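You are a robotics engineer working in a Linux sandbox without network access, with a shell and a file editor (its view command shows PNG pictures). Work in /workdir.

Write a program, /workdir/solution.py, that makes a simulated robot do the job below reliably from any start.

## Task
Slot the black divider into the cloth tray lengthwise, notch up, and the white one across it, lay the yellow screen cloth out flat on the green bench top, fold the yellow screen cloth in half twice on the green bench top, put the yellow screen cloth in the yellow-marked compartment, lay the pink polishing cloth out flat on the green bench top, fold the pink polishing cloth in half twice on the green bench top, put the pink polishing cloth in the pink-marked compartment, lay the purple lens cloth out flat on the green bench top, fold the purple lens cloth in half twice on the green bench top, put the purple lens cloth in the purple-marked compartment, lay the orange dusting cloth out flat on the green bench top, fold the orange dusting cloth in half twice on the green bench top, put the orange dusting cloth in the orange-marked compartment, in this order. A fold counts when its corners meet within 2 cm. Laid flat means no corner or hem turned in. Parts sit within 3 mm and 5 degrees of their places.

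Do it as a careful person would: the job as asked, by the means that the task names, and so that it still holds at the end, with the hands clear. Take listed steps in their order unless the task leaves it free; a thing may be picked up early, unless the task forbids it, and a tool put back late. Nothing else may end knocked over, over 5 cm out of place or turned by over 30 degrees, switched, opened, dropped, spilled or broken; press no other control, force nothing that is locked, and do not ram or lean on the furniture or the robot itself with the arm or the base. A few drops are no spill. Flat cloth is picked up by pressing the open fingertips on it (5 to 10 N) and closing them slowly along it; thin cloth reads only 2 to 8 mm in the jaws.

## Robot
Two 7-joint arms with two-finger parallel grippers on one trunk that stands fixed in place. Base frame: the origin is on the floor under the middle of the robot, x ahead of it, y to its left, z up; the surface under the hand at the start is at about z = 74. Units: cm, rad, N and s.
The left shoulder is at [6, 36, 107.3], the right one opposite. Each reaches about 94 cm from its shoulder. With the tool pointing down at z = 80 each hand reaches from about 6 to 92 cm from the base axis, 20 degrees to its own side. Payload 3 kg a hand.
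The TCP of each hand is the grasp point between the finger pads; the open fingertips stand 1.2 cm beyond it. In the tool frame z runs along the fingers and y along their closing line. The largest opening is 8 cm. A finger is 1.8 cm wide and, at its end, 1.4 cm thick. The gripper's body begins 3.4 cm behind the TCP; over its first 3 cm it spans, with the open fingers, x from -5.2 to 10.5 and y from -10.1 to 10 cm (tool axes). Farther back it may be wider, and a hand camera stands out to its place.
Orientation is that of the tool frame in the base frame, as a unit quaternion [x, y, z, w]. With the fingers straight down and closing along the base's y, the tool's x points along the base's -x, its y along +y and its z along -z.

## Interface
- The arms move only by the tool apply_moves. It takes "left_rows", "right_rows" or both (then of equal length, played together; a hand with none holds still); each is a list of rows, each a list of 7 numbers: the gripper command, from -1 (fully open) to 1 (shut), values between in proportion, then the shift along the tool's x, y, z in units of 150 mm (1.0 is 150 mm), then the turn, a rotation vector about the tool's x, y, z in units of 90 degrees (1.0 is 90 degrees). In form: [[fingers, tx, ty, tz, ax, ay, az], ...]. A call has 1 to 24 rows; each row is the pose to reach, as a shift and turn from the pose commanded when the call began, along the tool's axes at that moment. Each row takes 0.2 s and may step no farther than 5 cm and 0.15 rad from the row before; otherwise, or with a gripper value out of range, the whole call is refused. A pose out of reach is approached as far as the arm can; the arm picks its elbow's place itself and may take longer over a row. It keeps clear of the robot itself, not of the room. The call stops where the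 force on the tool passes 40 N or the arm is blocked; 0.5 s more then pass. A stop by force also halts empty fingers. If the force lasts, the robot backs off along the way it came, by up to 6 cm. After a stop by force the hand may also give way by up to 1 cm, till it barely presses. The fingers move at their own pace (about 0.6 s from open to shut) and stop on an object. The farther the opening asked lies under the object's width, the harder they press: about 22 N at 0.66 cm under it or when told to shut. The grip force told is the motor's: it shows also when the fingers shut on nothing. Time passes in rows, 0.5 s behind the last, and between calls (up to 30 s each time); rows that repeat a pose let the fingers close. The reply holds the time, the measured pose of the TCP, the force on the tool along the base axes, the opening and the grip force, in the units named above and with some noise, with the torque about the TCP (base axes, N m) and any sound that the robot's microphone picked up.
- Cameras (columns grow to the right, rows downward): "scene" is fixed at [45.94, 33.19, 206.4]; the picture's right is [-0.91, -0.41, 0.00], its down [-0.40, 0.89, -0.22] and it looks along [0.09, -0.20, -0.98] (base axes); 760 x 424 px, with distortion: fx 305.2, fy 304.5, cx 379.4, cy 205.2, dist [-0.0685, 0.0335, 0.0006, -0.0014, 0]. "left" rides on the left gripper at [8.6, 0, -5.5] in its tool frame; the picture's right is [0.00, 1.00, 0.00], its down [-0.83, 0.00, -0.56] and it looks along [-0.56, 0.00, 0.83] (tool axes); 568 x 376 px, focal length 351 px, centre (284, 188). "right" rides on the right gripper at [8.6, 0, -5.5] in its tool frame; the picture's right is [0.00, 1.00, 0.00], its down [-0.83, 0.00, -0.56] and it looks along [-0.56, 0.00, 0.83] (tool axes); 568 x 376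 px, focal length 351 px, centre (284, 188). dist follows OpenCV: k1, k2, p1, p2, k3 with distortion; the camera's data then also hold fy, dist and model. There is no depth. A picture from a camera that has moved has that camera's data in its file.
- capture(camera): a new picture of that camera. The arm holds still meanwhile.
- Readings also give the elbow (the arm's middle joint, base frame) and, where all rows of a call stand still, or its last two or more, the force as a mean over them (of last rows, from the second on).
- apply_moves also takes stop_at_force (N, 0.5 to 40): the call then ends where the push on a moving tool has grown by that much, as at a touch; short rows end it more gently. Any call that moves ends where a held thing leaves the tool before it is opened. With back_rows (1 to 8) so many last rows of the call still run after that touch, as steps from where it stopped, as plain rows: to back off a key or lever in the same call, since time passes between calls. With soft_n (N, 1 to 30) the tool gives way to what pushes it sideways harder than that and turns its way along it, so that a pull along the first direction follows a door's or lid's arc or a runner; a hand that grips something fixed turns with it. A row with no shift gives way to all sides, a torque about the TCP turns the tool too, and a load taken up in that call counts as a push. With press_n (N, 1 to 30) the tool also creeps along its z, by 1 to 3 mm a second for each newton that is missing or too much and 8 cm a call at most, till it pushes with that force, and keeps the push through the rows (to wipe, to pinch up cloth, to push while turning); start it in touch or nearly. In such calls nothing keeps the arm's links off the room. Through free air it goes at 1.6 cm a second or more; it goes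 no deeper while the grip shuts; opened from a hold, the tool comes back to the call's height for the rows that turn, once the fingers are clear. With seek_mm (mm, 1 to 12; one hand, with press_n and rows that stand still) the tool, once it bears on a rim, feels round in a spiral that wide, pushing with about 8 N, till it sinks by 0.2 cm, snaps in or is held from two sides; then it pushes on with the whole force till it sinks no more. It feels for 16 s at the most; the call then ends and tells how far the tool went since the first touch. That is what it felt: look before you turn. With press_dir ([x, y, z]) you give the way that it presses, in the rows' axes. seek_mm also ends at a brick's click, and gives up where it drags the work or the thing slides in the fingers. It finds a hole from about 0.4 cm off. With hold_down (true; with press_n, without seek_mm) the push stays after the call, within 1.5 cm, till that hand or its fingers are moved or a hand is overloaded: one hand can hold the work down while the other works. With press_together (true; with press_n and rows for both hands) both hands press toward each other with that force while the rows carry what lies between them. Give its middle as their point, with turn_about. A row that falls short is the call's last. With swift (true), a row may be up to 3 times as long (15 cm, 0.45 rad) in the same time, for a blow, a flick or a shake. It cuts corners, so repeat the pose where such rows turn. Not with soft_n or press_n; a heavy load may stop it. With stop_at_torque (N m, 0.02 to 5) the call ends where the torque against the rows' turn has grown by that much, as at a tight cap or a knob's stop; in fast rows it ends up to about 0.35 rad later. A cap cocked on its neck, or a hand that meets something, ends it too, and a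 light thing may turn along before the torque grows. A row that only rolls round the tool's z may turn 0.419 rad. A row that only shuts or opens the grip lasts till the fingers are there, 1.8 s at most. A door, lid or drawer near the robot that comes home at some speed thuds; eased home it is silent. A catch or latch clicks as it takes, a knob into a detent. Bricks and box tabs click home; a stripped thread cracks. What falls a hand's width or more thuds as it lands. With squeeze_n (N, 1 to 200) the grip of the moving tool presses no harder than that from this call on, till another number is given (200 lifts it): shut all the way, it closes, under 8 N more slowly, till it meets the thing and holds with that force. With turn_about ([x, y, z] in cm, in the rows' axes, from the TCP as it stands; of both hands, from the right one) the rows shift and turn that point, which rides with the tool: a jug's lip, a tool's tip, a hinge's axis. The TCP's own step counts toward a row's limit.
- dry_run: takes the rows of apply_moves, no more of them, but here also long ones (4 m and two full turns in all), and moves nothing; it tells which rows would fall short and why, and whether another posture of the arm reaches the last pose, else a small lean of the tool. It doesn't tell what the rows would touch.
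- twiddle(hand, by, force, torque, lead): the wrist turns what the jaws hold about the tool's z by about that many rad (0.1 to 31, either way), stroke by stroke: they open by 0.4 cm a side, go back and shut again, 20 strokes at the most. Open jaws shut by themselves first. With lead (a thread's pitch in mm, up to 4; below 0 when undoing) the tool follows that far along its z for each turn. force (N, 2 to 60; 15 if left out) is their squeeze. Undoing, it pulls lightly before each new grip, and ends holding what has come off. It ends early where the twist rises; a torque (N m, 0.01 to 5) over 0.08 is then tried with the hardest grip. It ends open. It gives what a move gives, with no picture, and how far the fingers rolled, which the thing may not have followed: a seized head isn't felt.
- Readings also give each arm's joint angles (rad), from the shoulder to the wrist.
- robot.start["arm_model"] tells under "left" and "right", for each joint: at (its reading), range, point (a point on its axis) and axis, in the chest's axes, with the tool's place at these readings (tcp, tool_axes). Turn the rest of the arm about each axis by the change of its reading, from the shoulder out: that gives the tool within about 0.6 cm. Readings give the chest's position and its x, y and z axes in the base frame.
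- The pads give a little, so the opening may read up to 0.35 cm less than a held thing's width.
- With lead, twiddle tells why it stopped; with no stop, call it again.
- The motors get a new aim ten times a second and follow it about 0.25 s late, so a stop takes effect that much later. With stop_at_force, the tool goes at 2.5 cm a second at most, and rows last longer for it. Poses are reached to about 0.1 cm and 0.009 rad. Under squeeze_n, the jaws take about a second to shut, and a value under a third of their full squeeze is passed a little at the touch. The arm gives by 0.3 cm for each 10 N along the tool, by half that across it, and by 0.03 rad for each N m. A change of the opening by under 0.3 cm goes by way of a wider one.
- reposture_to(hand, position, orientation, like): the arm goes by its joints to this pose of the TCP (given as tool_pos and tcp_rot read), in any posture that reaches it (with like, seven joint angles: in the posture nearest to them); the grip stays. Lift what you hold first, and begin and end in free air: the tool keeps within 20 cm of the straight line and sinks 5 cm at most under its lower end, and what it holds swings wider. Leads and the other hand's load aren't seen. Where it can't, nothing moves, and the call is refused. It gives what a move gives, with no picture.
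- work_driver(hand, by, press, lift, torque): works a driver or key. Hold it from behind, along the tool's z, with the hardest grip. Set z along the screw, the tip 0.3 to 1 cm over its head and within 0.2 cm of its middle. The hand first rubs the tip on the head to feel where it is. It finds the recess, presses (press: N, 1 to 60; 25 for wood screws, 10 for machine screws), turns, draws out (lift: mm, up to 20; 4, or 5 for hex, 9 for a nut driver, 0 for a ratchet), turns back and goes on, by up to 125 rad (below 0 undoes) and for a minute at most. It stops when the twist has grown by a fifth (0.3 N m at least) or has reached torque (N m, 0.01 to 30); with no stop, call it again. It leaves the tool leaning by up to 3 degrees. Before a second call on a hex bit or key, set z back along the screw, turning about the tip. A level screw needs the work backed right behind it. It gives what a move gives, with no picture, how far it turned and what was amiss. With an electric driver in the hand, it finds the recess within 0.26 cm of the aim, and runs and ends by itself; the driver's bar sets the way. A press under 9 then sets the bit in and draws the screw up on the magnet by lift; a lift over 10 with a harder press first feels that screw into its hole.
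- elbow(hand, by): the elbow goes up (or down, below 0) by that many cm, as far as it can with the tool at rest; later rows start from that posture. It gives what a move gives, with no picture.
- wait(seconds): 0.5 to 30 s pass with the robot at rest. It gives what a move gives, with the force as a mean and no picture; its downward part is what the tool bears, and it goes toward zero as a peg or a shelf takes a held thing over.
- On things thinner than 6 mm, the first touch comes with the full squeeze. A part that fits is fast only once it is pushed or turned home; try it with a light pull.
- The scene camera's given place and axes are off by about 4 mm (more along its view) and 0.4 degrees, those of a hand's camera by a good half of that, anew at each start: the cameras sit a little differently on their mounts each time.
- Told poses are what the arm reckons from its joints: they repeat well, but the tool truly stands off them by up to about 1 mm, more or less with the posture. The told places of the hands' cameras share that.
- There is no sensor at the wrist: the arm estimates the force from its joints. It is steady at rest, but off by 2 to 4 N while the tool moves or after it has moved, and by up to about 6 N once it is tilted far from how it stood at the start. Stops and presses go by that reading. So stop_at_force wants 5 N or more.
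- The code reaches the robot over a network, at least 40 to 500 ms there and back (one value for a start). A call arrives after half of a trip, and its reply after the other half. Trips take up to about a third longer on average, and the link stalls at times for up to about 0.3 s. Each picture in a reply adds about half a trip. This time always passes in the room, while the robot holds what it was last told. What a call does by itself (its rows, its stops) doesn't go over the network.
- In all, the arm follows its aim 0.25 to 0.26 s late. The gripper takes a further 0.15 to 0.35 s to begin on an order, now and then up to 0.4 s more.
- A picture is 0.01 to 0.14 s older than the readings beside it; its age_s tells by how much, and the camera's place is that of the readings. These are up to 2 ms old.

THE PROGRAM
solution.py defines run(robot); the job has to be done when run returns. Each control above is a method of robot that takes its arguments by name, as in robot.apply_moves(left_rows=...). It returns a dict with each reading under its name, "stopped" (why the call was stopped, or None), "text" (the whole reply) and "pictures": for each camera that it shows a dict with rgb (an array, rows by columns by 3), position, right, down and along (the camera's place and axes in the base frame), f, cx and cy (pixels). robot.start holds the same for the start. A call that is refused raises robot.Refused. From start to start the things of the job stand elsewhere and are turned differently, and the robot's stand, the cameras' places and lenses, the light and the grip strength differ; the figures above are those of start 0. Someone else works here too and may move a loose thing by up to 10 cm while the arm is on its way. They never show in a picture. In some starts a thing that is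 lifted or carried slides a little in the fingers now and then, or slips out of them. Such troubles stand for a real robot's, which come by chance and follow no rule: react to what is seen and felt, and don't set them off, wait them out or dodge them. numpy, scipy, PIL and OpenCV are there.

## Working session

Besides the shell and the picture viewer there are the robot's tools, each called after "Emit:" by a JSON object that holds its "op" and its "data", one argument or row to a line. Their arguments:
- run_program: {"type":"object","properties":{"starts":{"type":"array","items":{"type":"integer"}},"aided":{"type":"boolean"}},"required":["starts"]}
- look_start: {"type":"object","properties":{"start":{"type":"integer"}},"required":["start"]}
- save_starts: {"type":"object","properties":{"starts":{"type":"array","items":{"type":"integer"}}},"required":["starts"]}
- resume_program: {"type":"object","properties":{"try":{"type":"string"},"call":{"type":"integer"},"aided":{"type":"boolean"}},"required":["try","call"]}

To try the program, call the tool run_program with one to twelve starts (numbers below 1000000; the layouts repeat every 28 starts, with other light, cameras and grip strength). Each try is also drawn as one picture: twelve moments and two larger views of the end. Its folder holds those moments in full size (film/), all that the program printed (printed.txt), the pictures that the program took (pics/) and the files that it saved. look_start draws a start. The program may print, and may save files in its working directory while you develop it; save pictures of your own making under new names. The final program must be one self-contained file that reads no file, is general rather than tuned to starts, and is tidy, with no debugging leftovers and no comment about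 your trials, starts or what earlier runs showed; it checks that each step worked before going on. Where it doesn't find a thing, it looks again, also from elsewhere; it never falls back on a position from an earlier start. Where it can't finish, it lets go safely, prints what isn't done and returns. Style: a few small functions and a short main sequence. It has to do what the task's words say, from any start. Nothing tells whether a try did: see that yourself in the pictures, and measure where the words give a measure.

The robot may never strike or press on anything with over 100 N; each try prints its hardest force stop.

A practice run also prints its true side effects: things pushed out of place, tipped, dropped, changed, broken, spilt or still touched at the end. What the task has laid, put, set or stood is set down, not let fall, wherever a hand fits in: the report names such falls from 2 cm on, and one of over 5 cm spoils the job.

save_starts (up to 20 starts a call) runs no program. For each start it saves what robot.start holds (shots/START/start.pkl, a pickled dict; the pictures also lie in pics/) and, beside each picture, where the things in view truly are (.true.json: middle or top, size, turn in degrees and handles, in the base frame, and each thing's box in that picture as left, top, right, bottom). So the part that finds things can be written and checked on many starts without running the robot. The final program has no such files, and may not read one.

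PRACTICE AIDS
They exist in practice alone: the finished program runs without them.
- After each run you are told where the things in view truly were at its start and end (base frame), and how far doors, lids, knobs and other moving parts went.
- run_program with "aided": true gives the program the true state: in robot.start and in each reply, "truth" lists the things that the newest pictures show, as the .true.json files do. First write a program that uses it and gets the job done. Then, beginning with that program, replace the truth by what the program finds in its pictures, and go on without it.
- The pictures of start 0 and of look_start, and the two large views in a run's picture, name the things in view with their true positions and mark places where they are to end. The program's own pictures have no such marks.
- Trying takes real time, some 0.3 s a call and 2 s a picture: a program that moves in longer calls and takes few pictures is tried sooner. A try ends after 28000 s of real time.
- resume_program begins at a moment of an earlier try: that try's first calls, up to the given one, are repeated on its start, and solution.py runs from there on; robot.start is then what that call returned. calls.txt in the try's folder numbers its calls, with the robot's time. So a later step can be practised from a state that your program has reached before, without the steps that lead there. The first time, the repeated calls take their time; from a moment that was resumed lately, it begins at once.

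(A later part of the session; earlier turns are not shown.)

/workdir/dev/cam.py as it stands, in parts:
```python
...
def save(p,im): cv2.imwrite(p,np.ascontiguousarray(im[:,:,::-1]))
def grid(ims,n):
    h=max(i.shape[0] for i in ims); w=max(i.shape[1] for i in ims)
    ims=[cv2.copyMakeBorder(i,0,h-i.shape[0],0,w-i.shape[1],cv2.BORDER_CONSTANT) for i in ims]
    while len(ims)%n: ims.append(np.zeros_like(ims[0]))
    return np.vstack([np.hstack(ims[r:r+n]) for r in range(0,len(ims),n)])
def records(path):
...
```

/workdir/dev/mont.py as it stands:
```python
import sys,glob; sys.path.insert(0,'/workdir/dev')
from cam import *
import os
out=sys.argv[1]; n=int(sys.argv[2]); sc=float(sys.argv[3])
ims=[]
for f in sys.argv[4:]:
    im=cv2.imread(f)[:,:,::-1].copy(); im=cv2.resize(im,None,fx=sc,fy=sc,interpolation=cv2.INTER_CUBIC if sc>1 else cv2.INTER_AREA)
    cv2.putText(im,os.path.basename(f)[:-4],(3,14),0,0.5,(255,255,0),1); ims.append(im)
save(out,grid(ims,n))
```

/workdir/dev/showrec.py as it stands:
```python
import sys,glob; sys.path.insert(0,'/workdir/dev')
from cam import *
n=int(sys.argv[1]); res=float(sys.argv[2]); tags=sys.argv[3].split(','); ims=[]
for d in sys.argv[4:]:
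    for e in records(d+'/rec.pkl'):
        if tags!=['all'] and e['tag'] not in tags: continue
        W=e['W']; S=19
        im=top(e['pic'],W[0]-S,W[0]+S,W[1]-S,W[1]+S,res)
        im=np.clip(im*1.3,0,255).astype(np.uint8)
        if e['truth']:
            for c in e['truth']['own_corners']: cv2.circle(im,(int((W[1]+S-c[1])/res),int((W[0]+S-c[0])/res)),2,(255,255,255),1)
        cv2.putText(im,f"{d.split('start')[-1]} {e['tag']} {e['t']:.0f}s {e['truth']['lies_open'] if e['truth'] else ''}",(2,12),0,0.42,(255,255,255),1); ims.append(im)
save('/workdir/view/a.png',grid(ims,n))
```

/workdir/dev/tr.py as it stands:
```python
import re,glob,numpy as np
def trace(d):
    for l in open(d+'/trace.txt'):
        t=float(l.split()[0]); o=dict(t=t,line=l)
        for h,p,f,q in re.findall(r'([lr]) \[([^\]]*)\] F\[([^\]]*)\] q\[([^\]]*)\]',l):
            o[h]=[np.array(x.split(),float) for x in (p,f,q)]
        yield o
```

```bash
cd /workdir && for s in 124 127 130 128 129 145 148 151; do echo "== $s"; sed -n '/survey yellow f1/,$p' runs/108_start$s/log.txt | grep -v -E "elbow|marks|pressed|shape|survey|rel hang|rel drape|rel strip" | sed -E 's/, / /g; s/ +/ /g' | cut -c1-130; done
```

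```text
== 124
 scoop 576.2 {'right': (74.04 0.24)}
 grips 0.24 38.0 [ 0.7 0. -0.4]
 rel near pair [[24.4 -0.2 0.3] [24.4 0.1 1.7] [0.2 4.9 2.8] [0.8 4.6 0.1]] 24.8
 rel turned up [[24.5 -0.1 0.3] [24.3 0.2 1.8] [0.4 0.7 1.8] [0.7 0.9 0.1]] 24.2
 scoop 596.2 {'right': (74.06 0.24)}
 grips 0.24 38.3 [-0.1 -0. 0.8]
 rel scooped [[-4.9 1.0 1.7] [-4.9 -0.4 2.6] [-24.6 0.7 1.8] [-24.3 1.0 0.1]] 19.8
 pinch 608.9 0 [75.43] [(3.1 0.0)]
 grips 0.0 12.1 [-10.4 -1.2 0.4] 0.24 38.2 [-0. -0.1 0.8]
MISHAP 608.9 ('yellow',) the cloth is not in the fingers
== 127
 scoop 645.3 {'right': (74.1 0.25)}
 grips 0.25 24.9 [ 0.7 -0. 0.3]
 rel near pair [[24.3 -0.4 0.4] [23.7 -0.3 0.9] [-0.0 4.9 2.7] [0.2 4.9 2.2]] 24.9
 rel turned up [[24.3 -0.3 0.5] [23.9 -0.2 1.1] [-0.4 0.5 1.2] [-0.2 0.6 0.1]] 24.7
 scoop 663.8 {'right': (74.08 0.14)}
 grips 0.14 23.9 [ 0.9 -0. 1. ]
 rel scooped [[-1.5 -0.3 0.6] [-4.8 -0.0 1.5] [-25.6 0.3 1.2] [-25.4 0.4 0.1]] 24.2
 pinch 675.2 0 [75.44] [(2.1 0.0)]
 grips 0.0 0.6 [-10.7 -1.1 1. ] 0.14 24.0 [0.9 0. 1. ]
MISHAP 675.2 ('yellow',) the cloth is not in the fingers
== 130
 scoop 447.5 {'right': (74.08 0.0)}
 scoop 459.7 {'right': (74.1 0.0)}
 grips 0.0 27.8 [ 1.1 -0.2 1.5]
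 rel near pair [[26.1 1.1 0.1] [23.7 1.7 1.4] [-0.2 5.4 1.0] [1.2 1.2 0.1]] 26.6
 rel turned up [[26.1 1.1 0.1] [23.7 1.7 1.4] [-0.2 5.4 1.0] [1.3 0.9 0.1]] 26.6
 scoop 479.1 {'right': (74.12 0.22)}
 grips 0.22 35.8 [-0.2 0.1 1.6]
 rel scooped [[-4.2 0.3 0.9] [-5.0 1.1 0.9] [-25.7 5.1 1.1] [-24.5 0.8 0.1]] 22.1
 pinch 490.1 0 [75.51] [(0.9 0.0)]
 grips 0.0 13.8 [-9.7 -0.9 1. ] 0.22 35.2 [-0.2 0.1 1.6]
MISHAP 490.1 ('yellow',) the cloth is not in the fingers
== 128
 scoop 398.5 {'right': (74.08 0.21)}
 grips 0.21 41.6 [0.8 0. 0.2]
 rel near pair [[24.2 -0.3 0.1] [23.9 -0.3 0.2] [0.0 4.9 2.3] [0.7 3.6 0.8]] 24.8
 rel turned up [[24.4 -0.2 0.1] [24.0 -0.2 0.2] [0.1 0.6 0.7] [0.6 0.3 0.1]] 24.3
 scoop 416.3 {'right': (74.07 0.23)}
 grips 0.23 42.2 [ 1.7 -0. 0.1]
 rel scooped [[-4.8 0.2 0.6] [-4.9 -0.8 2.4] [-24.9 0.6 0.7] [-24.4 0.3 0.1]] 20.2
 pinch 427.2 0 [75.44] [(4.4 0.18)]
 grips 0.18 42.6 [-10.4 -1.2 1.8] 0.23 42.2 [1.7 0.1 0.1]
 ends moved [[0.2 0.2] [0.7 0.1]]
 grips 0.18 42.1 [-9.4 0.2 5.9] 0.28 41.8 [ 1.7 -0. 0.2]
 rel land [[1.7 1.0 0.6] [1.5 -0.4 1.7] [-0.4 0.8 0.3] [0.2 0.6 0.1]] 2.6
 !! 441.3 {'left': 7.0511632928375185 'right': 12.534691858996773} 
 rel laid [[1.1 0.5 1.4] [0.4 0.1 0.4] [-0.0 1.5 0.2] [0.6 1.3 0.1]] 1.9
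 rel before [[-5.1 -6.5 1.4] [-5.8 -6.9 0.4] [-6.3 -5.5 0.2] [-5.7 -5.7 0.1]] 1.9
 scoop 493.1 {'right': (74.08 0.28)}
 tips 0.28 [[1.3 -1.1 -1.2] [0.4 0.1 0.5] [-0.9 0.4 1.7] [-0.2 4.0 1.8]]
 rel put back [[-0.7 -1.6 1.7] [-1.2 -0.4 0.1] [1.4 0.9 0.9] [1.5 0.2 0.1]] 3.4
 scoop 507.6 {'right': (74.07 0.3)}
 tips 0.3 [[1.0 -1.0 -1.8] [0.8 0.1 -1.6] [-1.0 0.1 0.3] [-0.2 3.9 1.6]]
 rel put back [[-0.7 -1.3 1.8] [-1.9 -1.0 0.2] [0.6 1.1 0.4] [1.5 0.2 0.1]] 3.6
 scoop 521.7 {'right': (74.13 0.37)}
 tips 0.37 [[0.4 0.2 -1.2] [0.8 0.2 1.9] [-1.0 0.1 1.1] [-0.4 3.9 1.8]]
 up 0.37 [[0.3 0.1 -1.2] [0.9 0.1 1.9] [-1.0 0.1 1.1] [3.3 7.2 19.2]]
 grips 0.37 37.4 [ 0.3 0.1 -1.2]
 !! 539.2 {'right': 2.350000447594495} 
 !! 540.0 {'right': 24.935085810313986} 
 rel stowed [[8.3 1.7 2.9] [5.9 0.5 0.5] [6.1 -1.3 0.5] [-6.8 8.0 1.7]] 16.5
MISHAP 540.0 ('yellow',) the cloth does not lie folded in its compartment
 !! 543.2 {'right': 43.66562606902596} 
== 129
 scoop 412.2 {'right': (74.15 0.2)}
 grips 0.2 24.6 [ 0.4 -0. -1.1]
 rel near pair [[24.3 -0.0 0.1] [23.6 -0.0 0.4] [0.5 4.8 3.7] [0.6 4.1 1.1]] 24.5
 rel turned up [[24.3 -0.0 0.1] [23.9 -0.0 0.3] [-0.0 -0.3 0.3] [0.7 1.9 0.3]] 24.3
 scoop 431.5 {'right': (74.18 0.3)}
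 grips 0.3 25.2 [ 1.4 -0. 0.7]
 rel scooped [[-4.7 0.1 0.4] [-4.9 -0.5 1.8] [-25.2 -0.3 0.2] [-24.5 2.0 0.3]] 20.5
 pinch 444.2 0 [75.38] [(2.3 0.17)]
 grips 0.17 17.0 [-10.5 -0.9 1.8] 0.3 24.8 [ 1.4 -0. 0.8]
 ends moved [[0.3 -1.7] [1.1 0.5]]
 grips 0.17 17.5 [-7.2 0.3 5.1] 0.3 25.0 [ 1.4 -0.1 0.7]
 rel land [[2.3 1.3 0.3] [2.0 0.4 1.3] [1.2 -0.4 0.3] [1.5 0.6 0.0]] 2.0
 rel laid [[0.5 0.7 0.9] [1.1 0.7 0.1] [2.5 -0.6 0.3] [2.8 0.6 0.1]] 2.5
 rel before [[-6.6 -5.4 0.8] [-6.1 -5.2 0.1] [-4.7 -6.5 0.3] [-4.4 -5.2 0.1]] 2.3
 scoop 512.9 {'right': (74.18 0.0)}
 tips 0.0 [[0.3 -1.1 2.0] [-0.8 0.1 1.4] [1.7 4.0 1.6] [1.0 3.2 1.9]]
 rel put back [[2.1 -0.4 2.6] [1.7 0.7 1.6] [1.4 -1.8 0.3] [2.3 -1.0 0.1]] 2.8
 scoop 527.9 {'right': (74.15 0.2)}
 tips 0.2 [[0.3 -0.1 1.5] [-0.8 0.0 0.9] [1.8 4.2 1.6] [1.0 3.3 1.9]]
 rel put back [[1.1 -0.5 2.2] [0.3 0.9 0.7] [1.3 -1.8 0.3] [2.3 -1.0 0.1]] 2.9
 scoop 543.3 {'right': (74.19 0.33)}
 tips 0.33 [[0.6 0.0 0.1] [-0.9 0.1 -0.5] [1.7 4.2 1.4] [1.0 3.3 1.8]]
 rel put back [[0.0 -1.2 2.1] [-0.4 0.6 0.3] [1.2 -1.7 0.3] [2.3 -1.0 0.1]] 3.1
MISHAP 546.3 ('yellow',) the four corners cannot be taken together
== 145
 scoop 520.7 {'right': (74.09 0.25)}
 grips 0.25 27.7 [ 0.5 0.1 -0.1]
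 rel near pair [[23.8 -0.6 0.1] [24.0 -0.4 0.2] [0.5 5.0 2.5] [0.1 4.9 1.4]] 24.5
 rel turned up [[23.9 -0.5 0.1] [24.0 -0.4 0.2] [0.6 0.7 1.0] [0.4 0.6 0.6]] 23.6
 scoop 539.2 {'right': (74.07 0.25)}
 grips 0.25 24.2 [0.3 0. 0. ]
 rel scooped [[-4.9 0.8 2.5] [-5.0 0.3 2.5] [-24.7 0.7 1.0] [-24.8 0.5 0.6]] 20.0
 pinch 551.8 0 [75.37] [(0.9 0.28)]
 grips 0.28 11.9 [-10.7 -1.1 -0.2] 0.25 24.0 [ 0.2 -0. 0. ]
 ends moved [[1.0 -0.0] [1.1 -0.1]]
 grips 0.28 12.2 [-10.1 0. 4.4] 0.25 23.3 [ 0.3 -0. 0.1]
 rel land [[1.9 0.5 2.2] [1.7 0.1 2.1] [1.0 0.1 0.5] [0.9 0.2 0.2]] 2.3
 rel laid [[0.8 0.2 1.4] [0.1 0.3 0.7] [1.0 -0.0 0.3] [1.0 0.1 0.1]] 1.3
 rel before [[-5.9 -5.9 1.4] [-6.6 -5.7 0.5] [-5.7 -6.0 0.3] [-5.7 -5.9 0.1]] 1.3
 scoop 619.5 {'right': (74.1 0.38)}
 tips 0.38 [[-0.4 -0.3 -1.9] [-1.0 0.1 -0.8] [0.3 0.2 0.5] [0.5 0.3 1.3]]
 up 0.38 [[-0.4 -0.3 -1.9] [-1.0 0.1 -0.8] [0.3 0.1 0.5] [4.4 9.2 18.0]]
 grips 0.38 4.0 [0.3 0.1 0.5]
 rel stowed [[8.0 0.3 1.1] [7.5 -0.6 0.5] [6.2 0.2 0.5] [-10.3 8.0 2.4]] 19.9
MISHAP 639.6 ('yellow',) the cloth does not lie folded in its compartment
== 148
 scoop 424.0 {'right': (74.07 0.23)}
 grips 0.23 30.4 [0.4 0. 0.9]
 rel near pair [[24.7 -0.1 0.1] [24.6 -0.2 0.3] [1.2 4.9 3.8] [0.5 4.9 1.6]] 24.7
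 rel turned up [[24.7 -0.0 0.1] [24.9 -0.1 0.3] [0.6 -0.1 1.9] [0.4 1.2 1.2]] 24.5
 scoop 444.3 {'right': (74.07 0.23)}
 grips 0.23 25.8 [ 0.3 -0. 0.1]
 rel scooped [[-4.8 0.6 2.4] [-4.8 0.2 2.4] [-24.5 -0.0 1.9] [-24.7 1.3 1.2]] 19.9
 pinch 457.5 0 [75.45] [(4.0 0.31)]
 grips 0.31 3.4 [-10.8 -1.4 -0. ] 0.23 25.4 [ 0.3 -0.1 0.1]
 ends moved [[-1.4 -2.2] [-0.3 0.8]]
 grips 0.25 30.3 [-7.4 -0. 3.6] 0.25 25.6 [ 0.3 -0. 0.2]
 rel land [[0.6 1.4 2.0] [0.5 1.0 1.9] [0.4 -0.2 0.6] [0.4 0.8 0.2]] 2.1
 rel laid [[0.8 0.8 1.2] [-0.8 2.0 1.6] [1.8 -0.8 0.7] [1.8 0.1 0.3]] 3.9
 rel before [[-5.4 -5.9 1.3] [-8.1 -3.4 0.7] [-4.9 -6.0 0.4] [-5.0 -5.1 0.1]] 4.1
 scoop 531.3 {'right': (74.09 0.31)}
 tips 0.31 [[0.4 -0.4 -2.2] [-2.3 1.0 -0.8] [1.1 0.1 -0.5] [1.2 0.4 1.3]]
 rel put back [[-1.0 -2.1 0.9] [-0.8 2.6 0.7] [-1.2 -1.6 0.1] [1.6 -1.1 0.1]] 4.7
 scoop 547.6 {'right': (74.12 0.54)}
 tips 0.54 [[1.6 -0.7 -2.7] [-2.9 -0.8 -1.4] [2.1 0.2 0.7] [1.0 3.6 1.0]]
 up 0.52 [[1.8 0.3 -2.6] [-3.3 0.5 -1.3] [2.2 0.2 0.8] [3.6 7.9 17.4]]
 grips 0.52 5.2 [2.2 0.2 0.8]
 rel stowed [[9.1 2.2 1.8] [8.2 -3.1 1.8] [7.1 1.7 0.5] [-1.0 12.7 3.6]] 18.4
MISHAP 570.9 ('yellow',) the cloth does not lie folded in its compartment
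== 151
 scoop 442.7 {'right': (74.07 0.26)}
 grips 0.26 26.0 [0.5 0. 0.1]
 rel near pair [[23.7 -0.2 0.1] [23.6 -0.3 0.7] [0.5 4.9 2.1] [0.4 4.9 2.4]] 24.0
 rel turned up [[23.8 -0.2 0.1] [23.8 0.0 0.8] [0.3 0.7 1.1] [0.8 -0.4 1.1]] 23.6
 scoop 461.9 {'right': (74.08 0.27)}
 grips 0.27 11.3 [ 0.5 -0.1 -0. ]
 rel scooped [[-4.9 0.4 2.5] [-4.9 -0.1 2.8] [-24.9 0.7 1.1] [-24.4 -0.4 1.1]] 20.1
 pinch 473.1 0 [75.43] [(3.0 0.21)]
 grips 0.21 39.7 [-11.2 -1.6 0.1] 0.27 11.7 [ 0.5 -0. -0. ]
 ends moved [[-0.1 -0.8] [0.9 -0.6]]
 grips 0.21 40.0 [-9.3 -1.5 5.9] 0.33 14.5 [ 0.5 -0. 0. ]
 rel land [[1.8 -0.1 2.3] [1.8 -0.7 2.4] [0.5 0.3 0.5] [0.7 -0.5 0.1]] 2.6
 rel laid [[0.6 -0.2 0.8] [0.2 -0.1 0.6] [0.8 0.6 0.3] [1.1 -0.1 0.1]] 1.0
 rel before [[-5.8 -6.5 0.8] [-6.2 -6.5 0.6] [-5.5 -5.7 0.4] [-5.3 -6.4 0.1]] 1.0
 scoop 538.7 {'right': (74.08 0.43)}
 tips 0.43 [[1.2 0.7 -2.0] [0.3 0.1 0.1] [0.3 0.1 1.1] [0.9 4.6 1.6]]
 up 0.43 [[1.3 0.5 -2.1] [0.3 0.1 0.1] [0.3 0.1 1.1] [3.8 9.2 18.1]]
 grips 0.43 4.1 [0.3 0.1 0.1]
 rel stowed [[8.5 1.4 0.5] [8.6 0.6 0.5] [6.0 -0.1 0.5] [-5.5 9.7 3.6]] 17.1
MISHAP 557.8 ('yellow',) the cloth does not lie folded in its compartment
```

```bash
cd /workdir && python3 dev/mont.py view/a.png 7 0.85 $(for s in 128 129 145 148 151; do ls runs/108_start$s/x_*tips.png; done) $(for s in 124 127 130; do ls runs/108_start$s/x_*.png | tail -n +3; done)
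```

```text
(no output)
```

View /workdir/view/a.png

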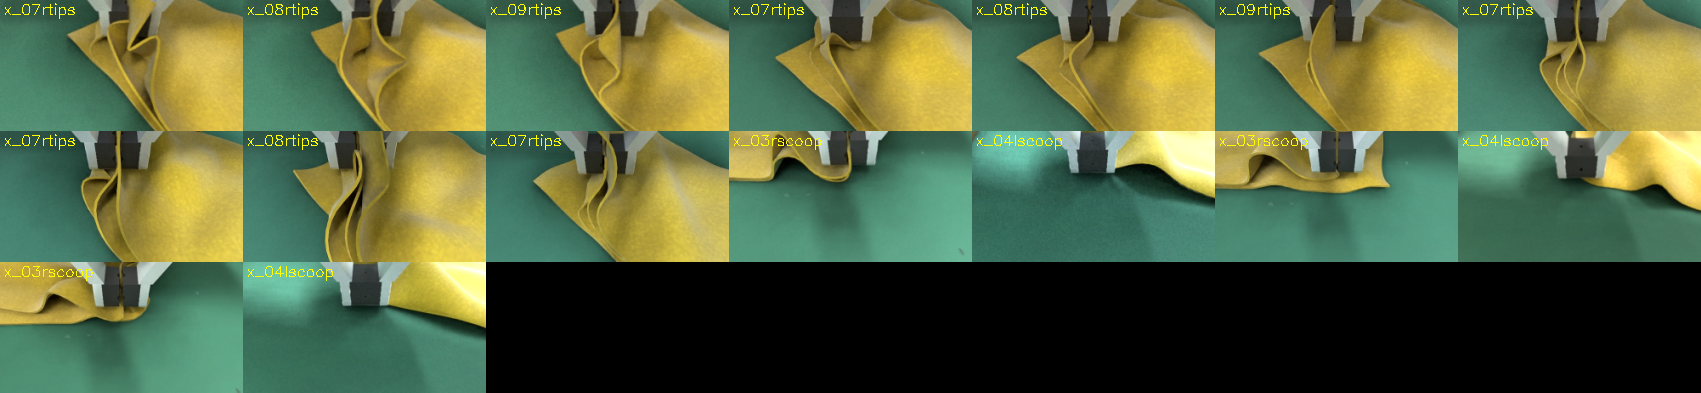

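```bash
cd /workdir && grep -h "rel strip" runs/108*/log.txt | sed -E 's/, / /g; s/ +/ /g'; python3 dev/showrec.py 10 0.2 f2 runs/108_start{128,129,145,148,151}; cp view/a.png /tmp/r.png; python3 dev/mont.py /tmp/m.png 5 1.2 $(for s in 128 129 145 148 151; do ls runs/108_start$s/x_*lscoop.png; done) $(for s in 128 129 145 148 151; do ls runs/108_start$s/x_*laim.png; done) $(for s in 128 129 145 148 151; do ls runs/108_start$s/x_*raim.png; done); python3 -c "
import cv2,numpy as np
a,b=cv2.imread('/tmp/r.png')[50:],cv2.imread('/tmp/m.png'); w=max(a.shape[1],b.shape[1]); cv2.imwrite('view/a.png',np.vstack([cv2.copyMakeBorder(i,0,0,0,w-i.shape[1],0) for i in (a,b)]))"
```

```text
 rel strip [[-0.4 -0.1 0.3] [-0.7 0.2 1.8] [-24.6 0.8 1.8] [-24.3 1.0 0.1]] 24.2
 rel strip [[-0.9 -0.4 0.5] [-1.3 -0.4 1.1] [-25.6 0.3 1.2] [-25.4 0.4 0.1]] 24.7
 rel strip [[-0.7 -0.5 0.1] [-1.1 -0.5 0.2] [-24.9 0.6 0.7] [-24.4 0.3 0.1]] 24.3
 rel strip [[-0.9 -0.5 0.1] [-1.3 -0.5 0.3] [-25.2 -0.3 0.3] [-24.5 2.0 0.3]] 24.3
 rel strip [[0.3 0.1 0.1] [-2.1 0.7 1.4] [-25.8 5.3 1.0] [-24.5 0.8 0.1]] 26.6
 rel strip [[-1.3 -0.5 0.1] [-1.2 -0.3 0.2] [-24.6 0.7 1.0] [-24.8 0.5 0.6]] 23.6
 rel strip [[-0.4 0.1 0.1] [-0.3 0.0 0.3] [-24.5 -0.0 1.9] [-24.7 1.3 1.2]] 24.5
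 rel strip [[-1.4 -0.6 0.1] [-1.4 -0.4 0.8] [-24.9 0.7 1.1] [-24.4 -0.4 1.1]] 23.6
```

View /workdir/view/a.png

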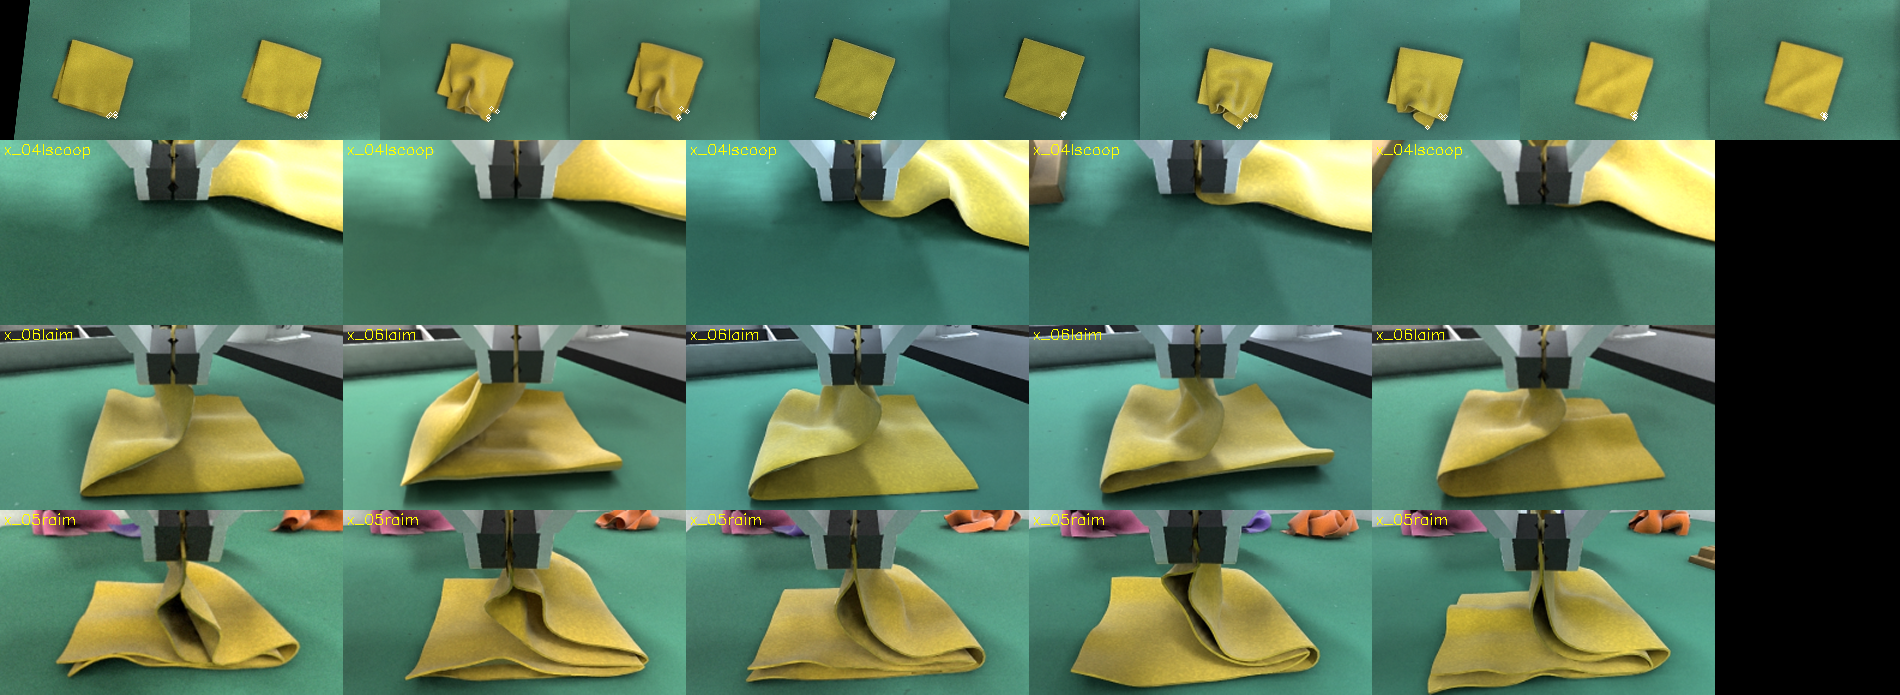

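```bash
cd /workdir && python3 - <<'E'
import sys; sys.path.insert(0,'dev')
from tr import *; from cam import *
np.set_printoptions(precision=2,suppress=True,linewidth=200)
for o in trace('runs/108_start128'):
    if 432<o['t']<448 or 524<o['t']<541: print(o['t'],*[(h,o[h][0][:6].round(),o[h][2]) for h in 'lr' if h in o])
ims=[]
for d in ('runs/108_start145','runs/108_start148','runs/108_start151'):
  for e in records(d+'/rec.pkl'):
    if e['tag']=='in': ims.append(top(e['pic'],0,50,-50,10,0.15))
  e=[e for e in records(d+'/rec.pkl') if e['tag']=='f2'][-1]; ims.append(top(e['pic'],0,50,-20,40,0.15))
save('view/a.png',grid(ims[:4],4))
E
```

```text
432.4 ('l', array([  40.,    7.,   76., -113.,   22.,   -0.]), array([-0.05,  0.52,  0.67,  2.54,  0.53,  0.13, -1.95])) ('r', array([36., -3., 76., 67., 22., -0.]), array([ 0.51,  0.51,  0.22,  2.69, -0.17, -0.4 , -0.31]))
435.7 ('l', array([  34.,    9.,   81., -113.,   22.,   -0.]), array([-0.32,  0.32,  1.02,  2.75,  0.67,  0.16, -1.98])) ('r', array([30., -1., 81., 66., 22.,  0.]), array([ 0.61,  0.31,  0.29,  2.82, -0.07, -0.34, -0.21]))
441.3 ('l', array([ 40.,   3., 104., -97., -14.,  -0.]), array([-0.69, -0.74,  1.36,  2.22,  0.53,  1.28, -1.33])) ('r', array([ 37., -23.,  93.,  55.,  10.,  -1.]), array([ 1.68,  0.11, -1.47,  2.46, -2.73, -0.57,  2.07]))
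526.0 ('r', array([ 46.,   3.,  99., 119.,   0.,  -0.]), array([ 0.2 ,  0.16,  0.58,  2.12, -0.12,  0.89, -1.22]))
530.3 ('r', array([ 48., -44.,  99.,  45.,  -1.,   0.]), array([-0.29, -0.24,  0.09,  2.57,  0.02,  0.82, -0.99]))
534.6 ('r', array([ 36., -32.,  84.,  45.,   0.,   0.]), array([-0.14, -0.13,  0.31,  3.02,  0.18,  0.24, -0.8 ]))
536.6 ('r', array([ 33., -29.,  77.,  45.,  -0.,  -0.]), array([-0.05,  0.25, -0.02,  2.89, -1.28,  0.  ,  0.43]))
539.2 ('r', array([ 31., -28.,  79.,  45.,   0.,  -0.]), array([-0.31,  0.09,  0.36,  3.03, -0.86,  0.04,  0.12]))
540.0 ('r', array([ 32., -28.,  79.,  45.,   0.,  -0.]), array([-0.3 ,  0.09,  0.35,  3.03, -0.86,  0.04,  0.13]))
```

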